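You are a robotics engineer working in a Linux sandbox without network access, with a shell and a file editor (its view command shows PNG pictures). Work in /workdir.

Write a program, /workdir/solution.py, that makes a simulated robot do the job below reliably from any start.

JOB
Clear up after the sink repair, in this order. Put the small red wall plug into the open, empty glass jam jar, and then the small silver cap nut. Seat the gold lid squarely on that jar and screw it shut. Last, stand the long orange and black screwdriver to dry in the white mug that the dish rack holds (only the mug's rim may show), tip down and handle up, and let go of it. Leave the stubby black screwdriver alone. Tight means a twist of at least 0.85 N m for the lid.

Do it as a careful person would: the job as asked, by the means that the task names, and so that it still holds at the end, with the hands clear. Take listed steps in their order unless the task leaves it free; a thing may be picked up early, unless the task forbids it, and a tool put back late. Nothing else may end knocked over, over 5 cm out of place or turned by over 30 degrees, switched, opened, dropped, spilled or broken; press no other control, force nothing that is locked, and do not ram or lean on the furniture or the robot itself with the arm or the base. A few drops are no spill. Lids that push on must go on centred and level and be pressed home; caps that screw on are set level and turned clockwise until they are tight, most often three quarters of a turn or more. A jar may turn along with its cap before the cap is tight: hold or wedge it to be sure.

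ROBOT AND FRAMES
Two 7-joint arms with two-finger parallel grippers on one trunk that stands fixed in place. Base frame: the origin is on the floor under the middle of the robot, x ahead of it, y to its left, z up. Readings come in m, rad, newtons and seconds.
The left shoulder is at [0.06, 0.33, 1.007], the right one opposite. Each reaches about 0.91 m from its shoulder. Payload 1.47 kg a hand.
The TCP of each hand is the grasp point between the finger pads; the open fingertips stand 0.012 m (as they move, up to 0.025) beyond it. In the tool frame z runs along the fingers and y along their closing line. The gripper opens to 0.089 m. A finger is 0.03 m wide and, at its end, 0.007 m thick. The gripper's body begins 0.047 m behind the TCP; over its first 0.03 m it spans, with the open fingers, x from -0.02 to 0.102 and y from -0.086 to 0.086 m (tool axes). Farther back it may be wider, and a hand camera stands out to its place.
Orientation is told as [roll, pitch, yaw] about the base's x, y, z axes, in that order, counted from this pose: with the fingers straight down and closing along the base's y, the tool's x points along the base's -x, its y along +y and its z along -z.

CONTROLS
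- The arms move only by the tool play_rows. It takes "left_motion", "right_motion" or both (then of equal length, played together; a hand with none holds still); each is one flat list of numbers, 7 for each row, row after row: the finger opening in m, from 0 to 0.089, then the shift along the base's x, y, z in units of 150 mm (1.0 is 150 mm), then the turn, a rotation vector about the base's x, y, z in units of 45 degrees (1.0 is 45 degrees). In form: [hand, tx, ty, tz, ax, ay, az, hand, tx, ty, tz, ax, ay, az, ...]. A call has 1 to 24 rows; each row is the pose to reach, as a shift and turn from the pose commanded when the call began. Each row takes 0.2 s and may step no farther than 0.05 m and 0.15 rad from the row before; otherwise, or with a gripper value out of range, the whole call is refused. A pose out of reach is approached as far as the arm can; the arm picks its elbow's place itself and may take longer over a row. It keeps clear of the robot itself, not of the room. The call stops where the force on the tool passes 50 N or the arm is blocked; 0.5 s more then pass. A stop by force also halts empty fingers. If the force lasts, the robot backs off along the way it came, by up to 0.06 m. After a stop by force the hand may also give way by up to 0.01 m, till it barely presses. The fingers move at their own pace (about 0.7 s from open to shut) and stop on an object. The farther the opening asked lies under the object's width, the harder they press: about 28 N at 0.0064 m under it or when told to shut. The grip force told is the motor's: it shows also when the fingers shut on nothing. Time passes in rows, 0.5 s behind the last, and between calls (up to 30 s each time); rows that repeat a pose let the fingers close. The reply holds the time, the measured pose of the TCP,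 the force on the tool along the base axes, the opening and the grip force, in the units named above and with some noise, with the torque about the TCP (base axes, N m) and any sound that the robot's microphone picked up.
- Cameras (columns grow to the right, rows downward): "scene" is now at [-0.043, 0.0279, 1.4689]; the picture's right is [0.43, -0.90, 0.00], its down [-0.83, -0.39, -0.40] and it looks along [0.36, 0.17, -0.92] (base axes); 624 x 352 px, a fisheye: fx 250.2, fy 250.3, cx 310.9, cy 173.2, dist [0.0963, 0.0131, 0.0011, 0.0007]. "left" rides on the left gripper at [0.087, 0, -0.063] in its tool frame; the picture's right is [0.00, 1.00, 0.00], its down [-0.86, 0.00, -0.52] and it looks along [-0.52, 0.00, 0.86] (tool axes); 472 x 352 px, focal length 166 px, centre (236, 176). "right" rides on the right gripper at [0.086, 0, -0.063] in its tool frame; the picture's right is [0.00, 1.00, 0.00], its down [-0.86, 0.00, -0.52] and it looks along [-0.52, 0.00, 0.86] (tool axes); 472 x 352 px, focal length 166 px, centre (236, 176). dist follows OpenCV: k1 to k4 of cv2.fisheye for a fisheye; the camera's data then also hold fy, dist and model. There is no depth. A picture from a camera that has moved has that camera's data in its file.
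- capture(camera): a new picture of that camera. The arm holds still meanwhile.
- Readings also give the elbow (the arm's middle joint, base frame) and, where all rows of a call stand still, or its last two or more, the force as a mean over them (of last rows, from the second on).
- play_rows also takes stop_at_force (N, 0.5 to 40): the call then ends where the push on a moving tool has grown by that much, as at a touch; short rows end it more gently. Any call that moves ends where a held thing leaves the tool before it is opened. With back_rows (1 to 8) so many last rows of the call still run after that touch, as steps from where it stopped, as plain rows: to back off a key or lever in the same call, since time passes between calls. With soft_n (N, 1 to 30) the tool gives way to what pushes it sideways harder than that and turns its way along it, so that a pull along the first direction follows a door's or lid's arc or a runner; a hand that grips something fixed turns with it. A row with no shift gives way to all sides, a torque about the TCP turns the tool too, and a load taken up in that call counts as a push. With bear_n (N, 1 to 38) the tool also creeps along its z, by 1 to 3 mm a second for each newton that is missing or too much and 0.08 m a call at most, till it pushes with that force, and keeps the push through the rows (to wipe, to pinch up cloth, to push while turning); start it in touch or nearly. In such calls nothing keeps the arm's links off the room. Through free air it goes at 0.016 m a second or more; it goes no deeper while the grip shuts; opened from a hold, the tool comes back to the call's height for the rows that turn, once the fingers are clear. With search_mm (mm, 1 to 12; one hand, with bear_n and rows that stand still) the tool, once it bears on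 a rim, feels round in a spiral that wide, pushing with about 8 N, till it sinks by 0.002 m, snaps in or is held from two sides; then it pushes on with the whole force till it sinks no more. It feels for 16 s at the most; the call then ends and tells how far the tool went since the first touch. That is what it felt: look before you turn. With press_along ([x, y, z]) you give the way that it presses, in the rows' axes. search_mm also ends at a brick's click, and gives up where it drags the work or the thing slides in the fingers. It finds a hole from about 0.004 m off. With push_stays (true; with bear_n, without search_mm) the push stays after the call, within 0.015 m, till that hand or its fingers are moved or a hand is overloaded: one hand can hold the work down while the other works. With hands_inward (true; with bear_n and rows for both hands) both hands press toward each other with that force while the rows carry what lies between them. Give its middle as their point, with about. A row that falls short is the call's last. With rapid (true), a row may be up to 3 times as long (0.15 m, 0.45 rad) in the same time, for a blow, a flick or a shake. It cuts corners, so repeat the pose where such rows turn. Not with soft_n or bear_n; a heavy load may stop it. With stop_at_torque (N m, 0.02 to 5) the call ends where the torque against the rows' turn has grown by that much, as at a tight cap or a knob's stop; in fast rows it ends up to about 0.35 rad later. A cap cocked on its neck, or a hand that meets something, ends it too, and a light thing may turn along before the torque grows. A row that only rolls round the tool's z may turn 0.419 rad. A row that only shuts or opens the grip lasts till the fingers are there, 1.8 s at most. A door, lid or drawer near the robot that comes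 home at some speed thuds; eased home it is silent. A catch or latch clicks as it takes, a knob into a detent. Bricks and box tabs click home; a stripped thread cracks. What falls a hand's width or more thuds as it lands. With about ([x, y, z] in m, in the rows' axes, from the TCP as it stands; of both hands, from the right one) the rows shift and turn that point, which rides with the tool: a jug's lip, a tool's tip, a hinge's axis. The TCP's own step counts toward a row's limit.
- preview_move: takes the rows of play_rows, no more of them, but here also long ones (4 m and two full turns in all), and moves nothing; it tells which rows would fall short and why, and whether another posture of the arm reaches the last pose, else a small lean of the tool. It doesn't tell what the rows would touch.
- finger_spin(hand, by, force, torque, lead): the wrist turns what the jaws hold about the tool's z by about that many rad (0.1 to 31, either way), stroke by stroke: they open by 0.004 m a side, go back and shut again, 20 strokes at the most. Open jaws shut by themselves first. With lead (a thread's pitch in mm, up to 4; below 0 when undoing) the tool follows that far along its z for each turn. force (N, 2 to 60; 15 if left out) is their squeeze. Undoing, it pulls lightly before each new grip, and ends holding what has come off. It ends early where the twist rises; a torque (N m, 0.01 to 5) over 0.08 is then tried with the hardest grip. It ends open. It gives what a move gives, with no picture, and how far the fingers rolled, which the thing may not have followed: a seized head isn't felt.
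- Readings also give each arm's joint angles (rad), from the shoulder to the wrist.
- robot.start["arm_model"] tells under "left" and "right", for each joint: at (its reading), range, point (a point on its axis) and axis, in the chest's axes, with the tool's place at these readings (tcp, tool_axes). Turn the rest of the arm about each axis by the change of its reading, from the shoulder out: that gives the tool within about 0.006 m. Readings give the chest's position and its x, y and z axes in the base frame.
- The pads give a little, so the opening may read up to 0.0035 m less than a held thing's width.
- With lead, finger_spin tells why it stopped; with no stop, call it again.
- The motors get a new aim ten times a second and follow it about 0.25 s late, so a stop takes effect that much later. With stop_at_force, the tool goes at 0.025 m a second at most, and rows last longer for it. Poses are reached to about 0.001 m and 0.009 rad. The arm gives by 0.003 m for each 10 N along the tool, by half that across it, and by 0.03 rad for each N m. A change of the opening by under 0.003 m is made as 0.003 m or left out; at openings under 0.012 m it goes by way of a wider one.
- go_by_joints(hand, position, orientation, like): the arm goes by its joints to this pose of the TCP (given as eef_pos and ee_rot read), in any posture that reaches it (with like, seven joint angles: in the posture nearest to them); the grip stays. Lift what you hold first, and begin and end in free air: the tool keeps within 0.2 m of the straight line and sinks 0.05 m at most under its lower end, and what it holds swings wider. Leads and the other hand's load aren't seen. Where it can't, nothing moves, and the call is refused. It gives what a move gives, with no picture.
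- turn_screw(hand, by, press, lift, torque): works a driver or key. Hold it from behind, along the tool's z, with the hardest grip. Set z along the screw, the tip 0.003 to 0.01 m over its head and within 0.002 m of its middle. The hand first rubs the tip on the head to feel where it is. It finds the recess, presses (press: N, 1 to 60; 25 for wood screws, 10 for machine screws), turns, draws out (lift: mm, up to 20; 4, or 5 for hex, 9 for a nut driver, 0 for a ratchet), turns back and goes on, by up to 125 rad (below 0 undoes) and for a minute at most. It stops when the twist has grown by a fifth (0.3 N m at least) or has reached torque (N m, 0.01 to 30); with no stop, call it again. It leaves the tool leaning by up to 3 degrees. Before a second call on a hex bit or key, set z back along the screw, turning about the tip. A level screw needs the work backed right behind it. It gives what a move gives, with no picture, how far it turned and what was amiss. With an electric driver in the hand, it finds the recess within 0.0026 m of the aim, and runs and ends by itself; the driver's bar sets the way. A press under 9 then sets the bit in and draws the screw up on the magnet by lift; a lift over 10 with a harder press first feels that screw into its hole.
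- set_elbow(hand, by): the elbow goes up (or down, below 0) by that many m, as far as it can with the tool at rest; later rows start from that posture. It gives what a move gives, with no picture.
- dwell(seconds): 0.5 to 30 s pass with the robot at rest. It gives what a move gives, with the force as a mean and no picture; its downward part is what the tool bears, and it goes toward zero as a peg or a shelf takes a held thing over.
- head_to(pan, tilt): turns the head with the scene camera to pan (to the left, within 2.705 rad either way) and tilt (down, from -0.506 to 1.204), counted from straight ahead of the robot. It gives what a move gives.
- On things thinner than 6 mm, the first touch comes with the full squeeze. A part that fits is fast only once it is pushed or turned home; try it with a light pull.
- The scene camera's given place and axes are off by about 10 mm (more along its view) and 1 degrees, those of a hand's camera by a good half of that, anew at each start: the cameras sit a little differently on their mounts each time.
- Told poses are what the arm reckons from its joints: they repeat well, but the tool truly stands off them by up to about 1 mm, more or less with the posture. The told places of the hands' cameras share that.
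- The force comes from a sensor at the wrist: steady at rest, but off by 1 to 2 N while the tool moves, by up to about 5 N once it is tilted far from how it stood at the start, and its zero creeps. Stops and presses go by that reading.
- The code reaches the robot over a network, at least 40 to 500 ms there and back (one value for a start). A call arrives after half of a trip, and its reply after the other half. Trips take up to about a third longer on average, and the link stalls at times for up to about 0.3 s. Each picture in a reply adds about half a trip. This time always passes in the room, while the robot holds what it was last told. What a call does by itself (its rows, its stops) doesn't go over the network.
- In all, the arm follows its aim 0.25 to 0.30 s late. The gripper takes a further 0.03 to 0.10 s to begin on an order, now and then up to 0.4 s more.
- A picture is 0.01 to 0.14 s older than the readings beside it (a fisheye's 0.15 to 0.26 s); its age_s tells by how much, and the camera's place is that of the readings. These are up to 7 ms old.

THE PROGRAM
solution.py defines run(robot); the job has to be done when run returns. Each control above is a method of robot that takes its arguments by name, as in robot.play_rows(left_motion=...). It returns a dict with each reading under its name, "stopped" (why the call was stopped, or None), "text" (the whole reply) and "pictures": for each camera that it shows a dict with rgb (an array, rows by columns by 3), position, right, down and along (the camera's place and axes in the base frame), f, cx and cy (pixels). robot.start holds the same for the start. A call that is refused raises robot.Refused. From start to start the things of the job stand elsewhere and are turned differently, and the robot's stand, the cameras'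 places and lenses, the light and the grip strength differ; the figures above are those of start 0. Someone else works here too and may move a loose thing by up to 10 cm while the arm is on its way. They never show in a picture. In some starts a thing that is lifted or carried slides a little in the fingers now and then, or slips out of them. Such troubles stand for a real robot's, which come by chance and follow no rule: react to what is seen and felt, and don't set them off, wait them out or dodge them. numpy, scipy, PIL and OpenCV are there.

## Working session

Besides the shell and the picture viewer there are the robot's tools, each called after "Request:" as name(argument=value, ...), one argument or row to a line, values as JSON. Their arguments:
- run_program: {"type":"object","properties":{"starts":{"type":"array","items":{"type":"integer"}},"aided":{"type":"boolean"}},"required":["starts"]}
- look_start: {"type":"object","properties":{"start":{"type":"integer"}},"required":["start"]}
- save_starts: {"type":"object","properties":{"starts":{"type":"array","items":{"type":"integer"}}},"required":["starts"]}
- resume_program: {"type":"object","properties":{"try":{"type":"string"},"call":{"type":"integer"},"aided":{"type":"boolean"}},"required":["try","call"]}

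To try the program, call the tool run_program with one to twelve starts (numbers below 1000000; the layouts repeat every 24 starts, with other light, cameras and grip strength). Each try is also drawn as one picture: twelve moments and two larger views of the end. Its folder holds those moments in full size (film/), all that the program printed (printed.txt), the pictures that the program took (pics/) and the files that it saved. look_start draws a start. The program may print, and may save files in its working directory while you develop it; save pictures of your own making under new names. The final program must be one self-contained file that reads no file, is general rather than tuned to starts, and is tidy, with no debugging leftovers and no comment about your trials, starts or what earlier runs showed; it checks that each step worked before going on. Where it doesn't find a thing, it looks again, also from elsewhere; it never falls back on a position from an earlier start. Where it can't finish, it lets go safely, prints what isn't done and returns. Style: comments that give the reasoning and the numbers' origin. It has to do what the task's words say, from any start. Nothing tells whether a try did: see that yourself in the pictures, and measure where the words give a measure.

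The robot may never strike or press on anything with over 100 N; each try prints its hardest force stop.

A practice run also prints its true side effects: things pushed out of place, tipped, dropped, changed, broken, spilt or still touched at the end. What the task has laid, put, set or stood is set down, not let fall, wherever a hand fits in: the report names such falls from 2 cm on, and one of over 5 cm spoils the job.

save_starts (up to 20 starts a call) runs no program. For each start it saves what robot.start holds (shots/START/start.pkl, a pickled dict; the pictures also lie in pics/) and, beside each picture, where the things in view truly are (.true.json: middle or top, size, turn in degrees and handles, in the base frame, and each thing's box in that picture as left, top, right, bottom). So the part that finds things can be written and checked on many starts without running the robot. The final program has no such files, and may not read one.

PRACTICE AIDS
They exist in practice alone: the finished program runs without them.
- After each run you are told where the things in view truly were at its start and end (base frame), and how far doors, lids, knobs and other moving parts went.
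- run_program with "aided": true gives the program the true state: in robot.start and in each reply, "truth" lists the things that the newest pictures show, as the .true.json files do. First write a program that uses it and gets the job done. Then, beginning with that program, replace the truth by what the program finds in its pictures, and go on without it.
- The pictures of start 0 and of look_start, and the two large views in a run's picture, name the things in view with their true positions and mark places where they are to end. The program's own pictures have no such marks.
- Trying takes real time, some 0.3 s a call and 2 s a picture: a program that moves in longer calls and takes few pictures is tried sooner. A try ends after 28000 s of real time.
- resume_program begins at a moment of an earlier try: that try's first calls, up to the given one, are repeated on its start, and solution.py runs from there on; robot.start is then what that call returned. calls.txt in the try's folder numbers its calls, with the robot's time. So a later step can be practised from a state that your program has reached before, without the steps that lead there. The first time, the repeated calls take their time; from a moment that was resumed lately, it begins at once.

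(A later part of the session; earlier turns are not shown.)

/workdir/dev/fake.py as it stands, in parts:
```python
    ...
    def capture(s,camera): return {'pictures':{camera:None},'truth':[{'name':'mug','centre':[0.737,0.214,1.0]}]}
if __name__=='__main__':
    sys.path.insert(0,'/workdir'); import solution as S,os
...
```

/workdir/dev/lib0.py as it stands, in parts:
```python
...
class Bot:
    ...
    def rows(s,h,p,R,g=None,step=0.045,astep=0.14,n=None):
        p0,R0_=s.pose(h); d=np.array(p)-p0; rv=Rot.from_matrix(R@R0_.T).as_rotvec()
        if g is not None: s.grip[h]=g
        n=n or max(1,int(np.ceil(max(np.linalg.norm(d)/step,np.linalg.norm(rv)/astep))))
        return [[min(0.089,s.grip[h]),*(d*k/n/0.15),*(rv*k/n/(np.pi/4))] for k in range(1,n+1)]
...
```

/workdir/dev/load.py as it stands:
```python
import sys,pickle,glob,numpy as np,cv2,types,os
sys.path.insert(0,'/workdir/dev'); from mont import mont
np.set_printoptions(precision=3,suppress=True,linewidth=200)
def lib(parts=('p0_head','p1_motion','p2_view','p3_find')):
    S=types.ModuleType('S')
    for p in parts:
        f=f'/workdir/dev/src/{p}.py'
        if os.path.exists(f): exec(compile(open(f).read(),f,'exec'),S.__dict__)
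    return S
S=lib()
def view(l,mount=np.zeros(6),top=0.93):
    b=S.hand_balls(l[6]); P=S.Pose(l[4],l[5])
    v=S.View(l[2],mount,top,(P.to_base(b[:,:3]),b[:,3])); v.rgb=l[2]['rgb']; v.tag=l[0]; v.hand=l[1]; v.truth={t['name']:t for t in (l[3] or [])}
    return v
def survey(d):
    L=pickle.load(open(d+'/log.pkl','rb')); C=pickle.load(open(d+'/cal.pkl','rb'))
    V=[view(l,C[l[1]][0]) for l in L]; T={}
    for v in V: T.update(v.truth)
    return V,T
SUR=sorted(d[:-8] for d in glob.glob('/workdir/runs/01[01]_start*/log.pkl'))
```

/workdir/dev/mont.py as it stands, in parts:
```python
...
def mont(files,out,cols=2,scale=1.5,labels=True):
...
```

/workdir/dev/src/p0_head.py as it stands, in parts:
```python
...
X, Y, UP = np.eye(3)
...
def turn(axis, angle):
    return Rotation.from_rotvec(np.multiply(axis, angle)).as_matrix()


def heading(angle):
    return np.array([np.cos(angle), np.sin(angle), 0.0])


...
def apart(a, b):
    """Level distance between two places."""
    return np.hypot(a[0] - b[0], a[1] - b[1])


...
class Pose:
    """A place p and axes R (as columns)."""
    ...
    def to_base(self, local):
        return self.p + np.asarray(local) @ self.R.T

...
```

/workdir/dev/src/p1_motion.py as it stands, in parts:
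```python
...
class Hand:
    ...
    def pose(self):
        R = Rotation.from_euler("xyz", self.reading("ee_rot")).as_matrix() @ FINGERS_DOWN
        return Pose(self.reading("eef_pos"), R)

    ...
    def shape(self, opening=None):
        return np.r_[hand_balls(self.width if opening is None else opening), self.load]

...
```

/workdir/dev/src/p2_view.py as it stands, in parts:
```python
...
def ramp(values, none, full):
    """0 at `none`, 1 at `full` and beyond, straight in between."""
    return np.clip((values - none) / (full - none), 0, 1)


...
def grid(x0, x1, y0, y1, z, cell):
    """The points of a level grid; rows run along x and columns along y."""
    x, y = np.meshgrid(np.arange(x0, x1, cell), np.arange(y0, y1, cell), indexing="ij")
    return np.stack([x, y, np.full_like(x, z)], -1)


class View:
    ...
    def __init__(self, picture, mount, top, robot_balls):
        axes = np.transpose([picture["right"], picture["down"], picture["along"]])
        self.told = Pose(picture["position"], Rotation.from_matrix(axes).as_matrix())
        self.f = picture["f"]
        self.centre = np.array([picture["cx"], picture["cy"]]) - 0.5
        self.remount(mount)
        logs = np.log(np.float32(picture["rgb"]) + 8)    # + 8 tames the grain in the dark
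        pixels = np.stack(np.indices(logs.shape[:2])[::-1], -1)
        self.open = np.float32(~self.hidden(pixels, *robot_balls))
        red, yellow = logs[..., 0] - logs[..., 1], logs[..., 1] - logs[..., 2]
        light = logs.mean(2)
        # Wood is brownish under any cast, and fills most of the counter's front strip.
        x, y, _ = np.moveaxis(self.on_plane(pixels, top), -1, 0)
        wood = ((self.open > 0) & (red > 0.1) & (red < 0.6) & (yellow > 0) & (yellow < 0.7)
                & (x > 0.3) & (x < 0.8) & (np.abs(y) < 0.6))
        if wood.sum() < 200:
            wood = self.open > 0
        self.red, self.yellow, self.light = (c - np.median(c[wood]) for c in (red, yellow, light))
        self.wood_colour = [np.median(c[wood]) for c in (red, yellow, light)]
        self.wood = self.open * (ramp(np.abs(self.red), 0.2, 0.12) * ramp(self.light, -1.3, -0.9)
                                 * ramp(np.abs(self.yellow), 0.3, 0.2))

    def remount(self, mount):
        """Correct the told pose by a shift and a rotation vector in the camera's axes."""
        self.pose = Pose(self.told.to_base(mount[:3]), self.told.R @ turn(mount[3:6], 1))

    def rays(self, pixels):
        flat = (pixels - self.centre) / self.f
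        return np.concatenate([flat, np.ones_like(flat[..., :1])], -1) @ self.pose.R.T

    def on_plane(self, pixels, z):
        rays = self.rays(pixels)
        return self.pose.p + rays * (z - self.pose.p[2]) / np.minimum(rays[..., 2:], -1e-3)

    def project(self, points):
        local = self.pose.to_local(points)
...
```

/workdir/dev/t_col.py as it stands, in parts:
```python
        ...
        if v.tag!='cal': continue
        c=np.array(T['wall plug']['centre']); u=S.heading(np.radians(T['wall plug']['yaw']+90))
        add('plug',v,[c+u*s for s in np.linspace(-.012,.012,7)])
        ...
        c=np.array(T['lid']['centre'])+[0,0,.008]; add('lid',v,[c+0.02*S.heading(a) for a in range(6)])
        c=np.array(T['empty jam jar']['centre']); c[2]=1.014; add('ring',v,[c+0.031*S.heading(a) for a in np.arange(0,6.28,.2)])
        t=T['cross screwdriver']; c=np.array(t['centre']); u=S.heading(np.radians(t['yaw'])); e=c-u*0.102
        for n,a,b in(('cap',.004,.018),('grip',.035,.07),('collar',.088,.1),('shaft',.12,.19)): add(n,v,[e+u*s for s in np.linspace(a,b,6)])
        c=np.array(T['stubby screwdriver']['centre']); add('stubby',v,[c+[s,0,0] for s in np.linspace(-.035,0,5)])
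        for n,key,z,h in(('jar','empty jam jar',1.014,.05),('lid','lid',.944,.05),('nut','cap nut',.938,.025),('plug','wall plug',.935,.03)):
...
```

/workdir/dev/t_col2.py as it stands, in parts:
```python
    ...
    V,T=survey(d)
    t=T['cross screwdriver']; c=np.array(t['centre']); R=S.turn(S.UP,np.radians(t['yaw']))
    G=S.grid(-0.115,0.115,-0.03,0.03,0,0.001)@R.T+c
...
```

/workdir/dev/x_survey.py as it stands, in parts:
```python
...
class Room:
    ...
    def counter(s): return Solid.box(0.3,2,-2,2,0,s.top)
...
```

View /tmp/m.png

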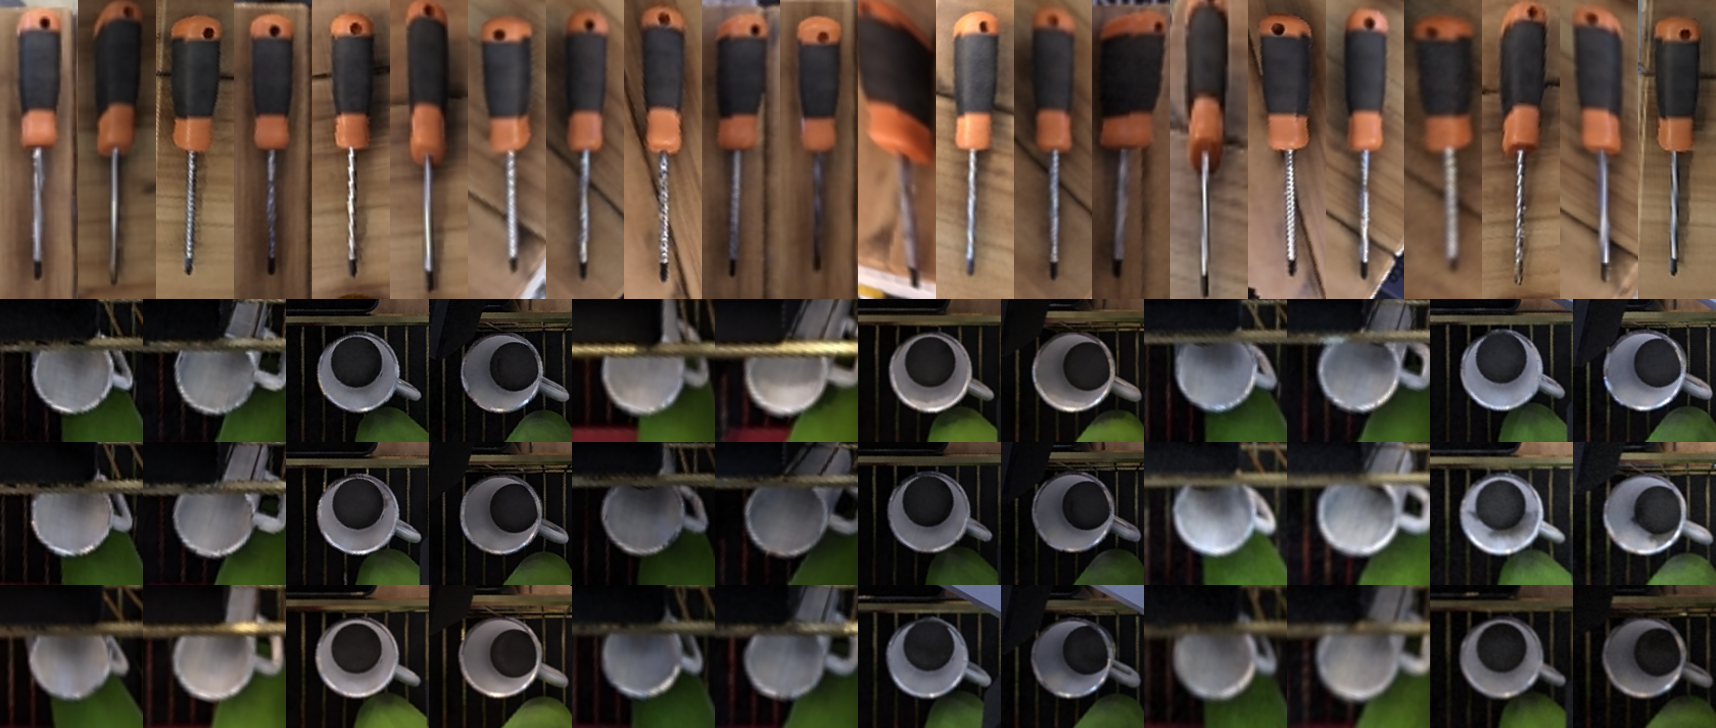

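```bash
cd /workdir/dev/src; python3 - <<'E'
s=open('p2_view.py').read()
a=s.index("        # Wood is brownish"); b=s.index("    def remount")
s=s[:a]+'''        # Wood is brownish under any cast, and fills most of the counter's front strip.
        x, y, _ = np.moveaxis(self.on_plane(pixels, top), -1, 0)
        wood = ((self.open > 0) & (red > 0.1) & (red < 0.6) & (yellow > 0) & (yellow < 0.7)
                & (x > 0.3) & (x < 0.8) & (np.abs(y) < 0.6))
        usual = (0.24, 0.25, np.median(light) + 0.4)    # for a picture with no wood in it
        red, yellow, light = (c - (np.median(c[wood]) if wood.sum() > 2000 else u)
                              for c, u in zip((red, yellow, light), usual))
        self.light = light
        self.wood = self.open * (ramp(np.abs(red), 0.2, 0.12) * ramp(light, -1.3, -0.9)
                                 * ramp(np.abs(yellow), 0.3, 0.2))
        # As (red, yellow): the plug is (0.66, -0.12), the orange handle (0.26, 0.12),
        # gold (-0.02, 0.63) and anything grey (-0.2, -0.3). Each map is 0 on wood.
        self.colours = {name: np.float32(self.open * image) for name, image in {
            "red": ramp(np.minimum(red, red - yellow), 0.1, 0.55),
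            "orange": ramp(np.minimum(red, red + yellow), 0.05, 0.25) * ramp(red - yellow, 0.6, 0.4),
            "gold": ramp(yellow - 1.1 * red, 0.1, 0.5),
            "gilt": ramp(yellow - 1.1 * red, 0.0, 0.3),
            "grey": ramp(-red - yellow, 0.0, 0.5),
            "steel": ramp(-red - yellow, 0.0, 0.5) * ramp(light, -1.3, -0.7),
            "black": ramp(-red - yellow, 0.05, 0.35) * ramp(light, -0.1, -0.45),
            "white": ramp(logs.min(2), 3.0, 5.5) * ramp(np.ptp(logs, axis=2), 0.55, 0.3),
            "open": 1.0}.items()}

'''+s[b:]
open('p2_view.py','w').write(s)
E
cat > p3_find.py <<'E'

# ---------------------------------------------------------------- finding things

def strip(x0, x1, *ys, z=0.0):
    """Points every 3 mm along lines from x0 to x1, in a thing's own axes."""
    xs = np.linspace(x0, x1, int(round(abs(x1 - x0) / 0.003)) + 1)
    return np.array([(x, y, z) for x in xs for y in ys])


def arcs(count, *radii, z=0.0):
    """Circles of points, cut into `count` sectors."""
    angles = np.linspace(0, 2 * np.pi, 48, endpoint=False).reshape(count, -1) + 0.06
    return [np.array([r * heading(a) + z * UP for a in sector for r in radii]) for sector in angles]


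class Stencil:
    """How a thing looks: patches that have more of some colour than the places beside them.

    A cue is (colour, usual contrast, the patch's points, sets of points beside it). All
    contrasts must show, so the edge of something bigger does not pass for the thing.
    """

    def __init__(self, height, yaws, least, *cues):
        self.height, self.yaws, self.least, self.cues = height, yaws, least, cues
        self.points = np.concatenate([points for cue in cues for points in cue[2:]])

    def score(self, mean):
        """From 0 to 1, given a function for the mean of a colour over some points."""
        contrasts = []
        for colour, usual, patch, *besides in self.cues:
            inner = mean(colour, patch)
            contrasts += [np.tanh(1.5 * np.maximum(inner - mean(colour, beside), 0) / usual)
                          for beside in besides]
        return np.prod(contrasts, 0) ** (1 / len(contrasts)) * ramp(mean("open", self.points), 0.5, 0.85)

    def scores(self, view, places, axes):
        """The score for the thing at each of these places, with these axes."""
        return self.score(lambda colour, points: view.at(
            view.colours[colour], places[:, None] + points @ axes.transpose(0, 2, 1)).mean(1))

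    def search(self, view, points, allowed):
        """The best level pose (x, y, yaw) on a grid of points."""
        cell = points[1, 0, 0] - points[0, 0, 0]
        half = int(np.linalg.norm(self.points, axis=1).max() / cell) + 1
        edges = [cell * (np.arange(2 * half + 2) - half - 0.5)] * 2
        maps = {colour: view.at(view.colours[colour], points)
                for colour in {"open", *(cue[0] for cue in self.cues)}}
        best = (-1.0,)
        for yaw in self.yaws:
            def mean(colour, own):
                kernel = np.histogramdd((own @ turn(UP, yaw).T)[:, :2], edges)[0] / len(own)
                return cv2.filter2D(maps[colour], -1, kernel, borderType=cv2.BORDER_CONSTANT)

            scores = self.score(mean) * allowed
            at = np.unravel_index(scores.argmax(), scores.shape)
            best = max(best, (scores[at], *points[at][:2], yaw))
        return np.array(best[1:])

    def refine(self, view, posed, guess, spans):
        """Climb to the best numbers near `guess`; `posed` turns them into places and axes."""
        offsets = np.array(list(itertools.product(
            *[np.linspace(-span, span, 5) if span else [0] for span in spans])))
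        for zoom in (1, 1, 0.6, 0.4, 0.25):
            tried = guess + zoom * offsets
            scores = self.scores(view, *posed(tried))
            # The mean of the near-best is the middle of a flat top.
            weights = np.exp((scores - scores.max()) / (0.02 * zoom ** 2))
            guess = weights @ tried / weights.sum()
        return guess, float(self.scores(view, *posed(guess[None]))[0])

    def find(self, view, points, allowed=1.0):
        """The likeliest place for the thing, lying level at the grid's height."""
        z = points[0, 0, 2]

        def posed(values):
            return np.c_[values[:, :2], np.full(len(values), z)], turn(values[:, 2:], UP)

        (x, y, yaw), score = self.refine(view, posed, self.search(view, points, allowed),
                                         (0.003, 0.003, 0.1 if len(self.yaws) > 1 else 0))
        return Sight(np.array([x, y, z]), yaw, score)


Sight = namedtuple("Sight", "p yaw score")
ALL_ROUND = np.radians(np.arange(0, 360, 10))

# Sizes as measured on the things themselves. Heights count from the counter.
JAR_RADIUS, JAR_HEIGHT, COLLAR_HEIGHT = 0.038, 0.098, 0.084
LID_RADIUS, LID_HEIGHT = 0.0325, 0.015
MUG_RADIUS, MUG_HEIGHT, MUG_FLOOR = 0.041, 0.121, 0.033
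DRIVER_TIP = 0.160      # from the middle of the black grip, which is the driver's origin

STENCILS = {
    # 40 x 9 mm.
    "plug": Stencil(0.005, ALL_ROUND[:18], 0.6, (
        "red", 0.7, strip(-0.018, 0.018, -0.002, 0.002), strip(-0.018, 0.018, 0.008, 0.011),
        strip(-0.018, 0.018, -0.008, -0.011), strip(0.023, 0.029, 0), strip(-0.023, -0.029, 0))),
    # 20 mm over its corners and 16 mm tall, so a slanting view smears it.
    "nut": Stencil(0.008, [0.0], 0.6, (
        "steel", 0.6, arcs(1, 0.002, 0.005, 0.007)[0], *arcs(6, 0.015, 0.019))),
    "lid": Stencil(LID_HEIGHT, [0.0], 0.6, (
        "gold", 0.8, arcs(1, 0.012, 0.024, 0.029, 0.031)[0], *arcs(6, 0.034, 0.036, 0.042))),
    # The glass hardly shows, but the thin gilt collar round its neck does.
    "jar": Stencil(COLLAR_HEIGHT, [0.0], 0.4, *[("gilt", 0.5, *sector) for sector in zip(
        arcs(3, 0.030, 0.0315), arcs(3, 0.024, 0.026), arcs(3, 0.036, 0.038))]),
    # Along x: orange cap, black grip, orange collar, steel shaft.
    "driver": Stencil(
        0.015, ALL_ROUND, 0.55,
        ("black", 0.7, strip(-0.024, 0.024, -0.011, 0, 0.011), strip(-0.024, 0.024, 0.019, 0.024),
         strip(-0.024, 0.024, -0.019, -0.024), strip(0.034, 0.052, -0.005, 0.005)),
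        ("orange", 0.6, strip(0.033, 0.054, -0.009, 0, 0.009), strip(0.033, 0.054, -0.018, 0.018),
         strip(0.063, 0.072, -0.008, 0.008)),
        ("orange", 0.4, strip(-0.041, -0.033, -0.009, 0, 0.009), strip(-0.022, -0.013, -0.009, 0.009)),
        ("grey", 0.3, strip(0.065, 0.150, -0.001, 0.001), strip(0.065, 0.150, -0.008, 0.008))),
    # Its black handle is 55 x 36 mm.
    "stubby": Stencil(0.016, ALL_ROUND[:18:2], 0.6, (
        "black", 0.7, strip(-0.018, 0.018, -0.01, 0, 0.01), strip(-0.02, 0.02, 0.025, 0.03),
        strip(-0.02, 0.02, -0.025, -0.03), strip(0.036, 0.045, -0.012, 0.012),
        strip(-0.036, -0.045, -0.012, 0.012))),
    # The rack's rail may hide the near third of the rim, so only the far sectors count.
    "mug": Stencil(MUG_HEIGHT, [0.0], 0.6, *[("white", 0.3, *sector) for sector in zip(
        arcs(8, 0.037, 0.0395), arcs(8, 0.043, 0.046)) if sector[0][:, 0].max() > 0.001]),
}

E
cd ..; cat > t_find.py <<'E'
from load import *
import time
def true(T,n):
    if n=='plug': t=T['wall plug']; return np.array(t['centre']),np.radians(t['yaw']+90)
    if n=='driver': t=T['cross screwdriver']; y=np.radians(t['yaw']); return np.array(t['centre'])-0.058*S.heading(y),y
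    if n=='stubby': t=T['stubby screwdriver']; return np.array(t['centre'])-[0.02,0,0],0
    if n=='mug': return np.array(T['mug']['centre'])+[-0.002,-0.014,0],0
    return np.array(T[{'nut':'cap nut','lid':'lid','jar':'empty jam jar'}[n]]['centre']),0
if __name__=='__main__':
  names=sys.argv[1:] or list(S.STENCILS); R={n:[] for n in names}; tt={n:0 for n in names}
  for d in SUR:
    V,T=survey(d); m=true(T,'mug')[0]
    for k,v in enumerate(V):
        for n in names:
            if (n=='mug')!=(v.tag!='cal'): continue
            st=S.STENCILS[n]; t0=time.time(); c,y=true(T,n)
            G=S.grid(0.6,0.95,-0.2,0.45,0.93+st.height,0.002) if n=='mug' else S.grid(m[0]-0.43,m[0]+0.03,m[1]-0.7,m[1]+0.2,0.93+st.height,0.0025)
            ok=np.ones(G.shape[:2]) if n=='mug' else (G[...,0]>m[0]-0.4)&(G[...,1]<m[1]+0.13)&((G[...,0]<m[0]-0.11)|(G[...,1]<m[1]-0.285))
            s=st.find(v,G,ok); tt[n]+=time.time()-t0
            far=np.hypot(G[...,0]-c[0],G[...,1]-c[1])>0.02
            f=st.find(v,G,ok*far) ; 
            e=(s.p-c)[:2]; ey=(s.yaw-y+np.pi/2)%np.pi-np.pi/2 if n!='driver' else (s.yaw-y+np.pi)%(2*np.pi)-np.pi
            P=S.Pose([c[0],c[1],0.93+st.height],S.turn(S.UP,y)).to_base(st.points)
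            R[n].append((int(d.split('start')[1]),k,s.score,*e*1000,np.degrees(ey),f.score if S.apart(f.p,c)>0.015 else 0,v.at(v.open,P[None]).mean(),S.apart(v.pose.p,c)/(v.pose.p[2]-G[0,0,2]),*(f.p-m)[:2]))
  for n in names:
    a=np.array(R[n]); vis=a[:,7]>0.9; hit=np.hypot(a[:,3],a[:,4])<10; near=a[:,8]<0.6
    print(n,'vis',vis.sum(),'hit',(hit&vis).sum(),'t %.2f'%(tt[n]/len(a)),'score',np.percentile(a[hit&vis,2],[0,5,50]).round(2),'near',np.percentile(a[hit&vis&near,2],[0,5,50]).round(2),'false',np.percentile(a[:,6],[50,95,100]).round(2),'\n    err near mean',a[hit&vis&near,3:6].mean(0).round(1),'sd',a[hit&vis&near,3:6].std(0).round(1),'max',abs(a[hit&vis&near,3:6]).max(0).round(1),'all max',abs(a[hit&vis,3:6]).max(0).round(1))
    print('    worst false',[(int(r[0]),int(r[1]),round(float(r[6]),2),*r[9:].round(2).tolist()) for r in a[np.argsort(-a[:,6])[:4]]],'missed',[(int(r[0]),int(r[1])) for r in a[vis&~hit]][:6])
E
python3 t_find.py
```

```text
Still running in the background as job /tmp/bash_jobs.1000/60f244c2c06c (pid 2394).
```

```bash
cat /tmp/bash_jobs.1000/60f244c2c06c/stdout /tmp/bash_jobs.1000/60f244c2c06c/stderr
```

```text
plug vis 144 hit 144 t 0.29 score [0.42 0.85 0.96] near [0.65 0.89 0.96] false [0.   0.72 0.87] 
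    err near mean [0.4 0.1 0.3] sd [1.1 1.1 1.3] max [4.5 3.2 5.9] all max [4.5 6.2 5.9]
    worst false [(4, 10, 0.87, -0.4, -0.52), (23, 11, 0.87, -0.4, -0.5), (21, 11, 0.84, -0.39, -0.5), (3, 10, 0.81, -0.39, -0.52)] missed []
nut vis 143 hit 140 t 0.03 score [0.87 0.94 0.98] near [0.9  0.94 0.97] false [0.86 0.94 0.96] 
    err near mean [-2.3 -0.8  0. ] sd [1.  1.3 0. ] max [4.1 3.2 0. ] all max [6.8 4.2 0. ]
    worst false [(13, 10, 0.96, -0.26, 0.01), (6, 10, 0.95, -0.29, 0.02), (4, 15, 0.95, -0.04, -0.39), (3, 11, 0.95, -0.33, -0.47)] missed [(12, 13), (12, 15), (19, 13)]
lid vis 151 hit 150 t 0.03 score [0.79 0.84 0.91] near [0.9  0.91 0.94] false [0.17 0.42 0.52] 
    err near mean [-0.6 -0.1  0. ] sd [1.3 1.9 0. ] max [5.5 4.4 0. ] all max [8.2 7.  0. ]
    worst false [(21, 0, 0.52, -0.08, -0.5), (18, 11, 0.51, -0.04, -0.44), (12, 0, 0.49, -0.05, -0.47), (1, 5, 0.48, -0.05, -0.54)] missed [(2, 1)]
jar vis 100 hit 96 t 0.03 score [0.13 0.41 0.87] near [0.62 0.77 0.95] false [0.14 0.23 0.39] 
    err near mean [-0.2  0.   0. ] sd [0.9 0.9 0. ] max [2.5 2.4 0. ] all max [4.7 6.4 0. ]
    worst false [(2, 11, 0.39, -0.11, -0.25), (19, 15, 0.27, -0.12, -0.25), (4, 5, 0.26, -0.12, -0.37), (4, 13, 0.25, -0.24, -0.28)] missed [(2, 1), (23, 10), (23, 11), (4, 1)]
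driver vis 114 hit 104 t 1.31 score [0.59 0.74 0.96] near [0.89 0.93 0.97] false [0.24 0.58 0.79] 
    err near mean [ 0.6 -0.2 -0.3] sd [2.  1.8 1.2] max [6.8 5.9 3.4] all max [8.8 9.6 6.3]
    worst false [(3, 15, 0.79, -0.3, -0.09), (18, 1, 0.65, -0.37, -0.28), (18, 14, 0.64, -0.36, -0.25), (21, 11, 0.64, -0.24, -0.02)] missed [(13, 11), (18, 1), (18, 5), (19, 13), (20, 15), (21, 11)]
stubby vis 86 hit 43 t 0.16 score [0.89 0.96 0.97] near [0.96 0.97 0.97] false [0.97 0.97 0.97] 
    err near mean [ 1.4 -1.2  0.8] sd [2.5 1.1 0.4] max [5.5 2.8 1.7] all max [ 5.7  2.9 62.2]
    worst false [(12, 1, 0.97, -0.32, -0.01), (13, 5, 0.97, -0.2, -0.01), (13, 4, 0.97, -0.2, -0.01), (13, 0, 0.97, -0.19, -0.01)] missed [(1, 1), (1, 5), (1, 14), (2, 1), (2, 5), (2, 10)]
mug vis 52 hit 52 t 0.03 score [0.98 0.98 0.99] near [0.99 0.99 0.99] false [0.72 0.83 0.89] 
    err near mean [-1.3 -0.2  0. ] sd [0.9 0.9 0. ] max [3.8 2.7 0. ] all max [4.1 2.7 0. ]
    worst false [(20, 9, 0.89, -0.05, -0.35), (12, 7, 0.88, 0.09, -0.19), (19, 6, 0.84, -0.0, -0.15), (21, 7, 0.82, 0.09, -0.2)] missed []
```

```bash
cd /workdir/dev; cat > t_false.py <<'E'
from t_find import *
n='nut'; st=S.STENCILS[n]; ims=[]; rows=[]; E={k:[] for k in('nut','lid','jar','plug')}
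for d in SUR:
    V,T=survey(d); m=true(T,'mug')[0]
    for k,v in enumerate(V):
        if v.tag!='cal': continue
        for nn in E:
            s_=S.STENCILS[nn]; c,y=true(T,nn); G=S.grid(c[0]-.02,c[0]+.02,c[1]-.02,c[1]+.02,0.93+s_.height,0.0025)
            s=s_.find(v,G); sl=(c-v.pose.p)[:2]/(v.pose.p[2]-G[0,0,2])
            if s.score>0.75 and np.hypot(*sl)<0.9 and v.at(v.open,(s.p+s_.points)[None]).mean()>0.95: E[nn].append((*sl,*(s.p-c)[:2]*1000))
        c,y=true(T,n); G=S.grid(m[0]-0.43,m[0]+0.03,m[1]-0.7,m[1]+0.2,0.93+st.height,0.0025)
        ok=(G[...,0]>m[0]-0.4)&(G[...,1]<m[1]+0.13)&((G[...,0]<m[0]-0.11)|(G[...,1]<m[1]-0.285))&(np.hypot(G[...,0]-c[0],G[...,1]-c[1])>0.02)
        f=st.find(v,G,ok); g=S.grid(f.p[0]-.04,f.p[0]+.04,f.p[1]-.04,f.p[1]+.04,f.p[2],0.001)[:80,:80]
        im=np.uint8(v.at(v.rgb,g))[...,::-1].copy(); cv2.putText(im,'%.2f'%f.score,(1,10),0,0.35,(0,255,0)); rows.append((f.score,len(ims))); ims.append(im)
mont([ims[i] for _,i in sorted(rows)[::-1][:120:2]],'/tmp/m.png',20,1.1)
for nn,a in E.items():
    a=np.array(a); A=np.r_[np.c_[a[:,0],np.ones(len(a)),np.zeros(len(a))],np.c_[a[:,1],np.zeros(len(a)),np.ones(len(a))]]; b=np.r_[a[:,2],a[:,3]]
    x=np.linalg.lstsq(A,b,rcond=None)[0]; print(nn,len(a),'dz,dx,dy',x.round(2),'resid',(b-A@x).std().round(2))
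E
python3 t_false.py
```

```text
nut 96 dz,dx,dy [-1.92 -1.83 -0.8 ] resid 0.97Traceback (most recent call last):
  File "/workdir/dev/t_false.py", line 17, in <module>
    a=np.array(a); A=np.r_[np.c_[a[:,0],np.ones(len(a)),np.zeros(len(a))],np.c_[a[:,1],np.zeros(len(a)),np.ones(len(a))]]; b=np.r_[a[:,2],a[:,3]]
                                 ~^^^^^
IndexError: too many indices for array: array is 1-dimensional, but 2 were indexed
```

View /tmp/m.png

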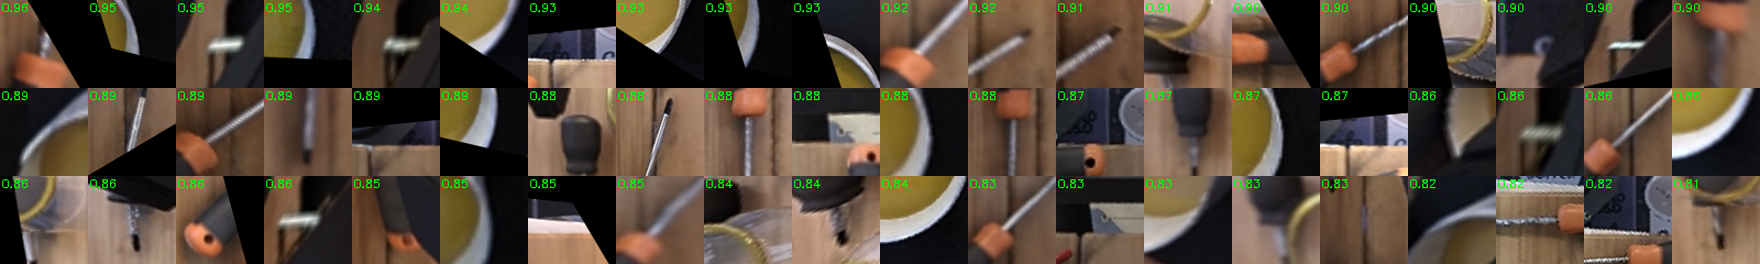

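```bash
cd /workdir/dev; python3 - <<'E'
s=open('src/p3_find.py').read()
s=s.replace('''            contrasts += [np.tanh(1.5 * np.maximum(inner - mean(colour, beside), 0) / usual)
                          for beside in besides]
        return np.prod(contrasts, 0) ** (1 / len(contrasts)) * ramp(mean("open", self.points), 0.5, 0.85)
''','''            contrasts += [np.tanh(np.maximum(inner - mean(colour, beside), 1e-3) / usual)
                          for beside in besides]
        # The harmonic mean, as that is ruled by the weakest contrast.
        shown = ramp(mean("open", self.points), 0.5, 0.9)
        return shown / np.mean(1 / np.array(contrasts), 0)
''')
s=s.replace('''Stencil(0.008, [0.0], 0.6, (
        "steel", 0.6, arcs(1, 0.002, 0.005, 0.007)[0], *arcs(6, 0.015, 0.019))),''','''Stencil(0.006, [0.0], 0.6,
                   ("steel", 0.8, arcs(1, 0.003, 0.006, 0.008)[0], *arcs(2, 0.014, 0.018)),
                   ("other", 0.8, arcs(1, 0.003, 0.006, 0.008)[0], *arcs(12, 0.017, 0.021))),''')
open('src/p3_find.py','w').write(s)
s=open('src/p2_view.py').read()
s=s.replace('''            "open": 1.0}.items()}''','''            "open": 1.0}.items()}
        self.colours["other"] = np.float32(1 - self.wood)''')
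open('src/p2_view.py','w').write(s)
s=open('t_false.py').read()
s=s.replace("S.grid(c[0]-.02,c[0]+.02,c[1]-.02,c[1]+.02","S.grid(c[0]-.05,c[0]+.05,c[1]-.05,c[1]+.05").replace("s.score>0.75","s.score>0.5")
open('t_false.py','w').write(s)
E
python3 t_false.py; python3 t_find.py nut lid jar mug
```

```text
nut 95 dz,dx,dy [-0.11 -1.32 -0.64] resid 1.04
lid 126 dz,dx,dy [-6.12 -0.11  0.03] resid 0.83
jar 56 dz,dx,dy [-2.42 -0.1   0.11] resid 0.71
plug 109 dz,dx,dy [-1.59  0.32 -0.05] resid 1.08
nut vis 143 hit 141 t 0.05 score [0.43 0.61 0.77] near [0.5  0.57 0.71] false [0.39 0.64 0.71] 
    err near mean [-1.5 -0.5  0. ] sd [0.8 1.2 0. ] max [3.5 2.9 0. ] all max [5.  5.1 0. ]
    worst false [(8, 13, 0.71, -0.33, -0.49), (13, 1, 0.71, -0.26, -0.46), (3, 5, 0.71, -0.33, -0.51), (4, 11, 0.68, -0.24, -0.33)] missed [(19, 13), (4, 11)]
lid vis 151 hit 151 t 0.03 score [0.62 0.67 0.78] near [0.76 0.78 0.81] false [0.09 0.26 0.35] 
    err near mean [-0.6 -0.1  0. ] sd [1.3 1.9 0. ] max [5.5 4.5 0. ] all max [8.2 7.1 0. ]
    worst false [(21, 0, 0.35, -0.08, -0.5), (18, 11, 0.34, -0.04, -0.44), (1, 5, 0.31, -0.05, -0.54), (12, 0, 0.3, -0.05, -0.46)] missed []
jar vis 100 hit 95 t 0.03 score [0.07 0.18 0.72] near [0.41 0.59 0.84] false [0.06 0.12 0.22] 
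    err near mean [-0.2  0.1  0. ] sd [0.9 0.9 0. ] max [2.6 2.4 0. ] all max [4.9 7.2 0. ]
    worst false [(2, 11, 0.22, -0.11, -0.25), (19, 15, 0.17, -0.12, -0.26), (8, 11, 0.16, -0.04, -0.3), (4, 13, 0.15, -0.24, -0.28)] missed [(2, 1), (23, 10), (23, 11), (3, 1), (4, 1)]
mug vis 52 hit 52 t 0.03 score [0.92 0.93 0.96] near [0.95 0.95 0.97] false [0.53 0.65 0.73] 
    err near mean [-1.3 -0.1  0. ] sd [1.  0.9 0. ] max [3.9 2.7 0. ] all max [3.9 2.7 0. ]
    worst false [(12, 7, 0.73, 0.09, -0.19), (20, 9, 0.7, -0.05, -0.35), (19, 6, 0.66, -0.0, -0.15), (21, 7, 0.65, 0.09, -0.2)] missed []
```

```bash
cd /workdir; python3 - <<'E'
import sys,glob; sys.path.insert(0,'dev'); from mont import mont
f5=sorted(glob.glob('runs/005_start0/pics/*right.png')); f6=sorted(glob.glob('runs/006_start0/pics/*right.png')); f8=sorted(glob.glob('runs/008_start0/pics/*left.png')); f9=sorted(glob.glob('runs/009_start0/pics/*left.png'))
print(len(f5),len(f6),len(f8),len(f9))
mont([f5[4],f5[7],f5[11],f5[14],f6[-6],f6[-4],f6[-3],f6[-1],f8[3],f8[4],f8[5],f9[-1]],'/tmp/m.png',4,1.0)
E
```

```text
15 10 13 6
```

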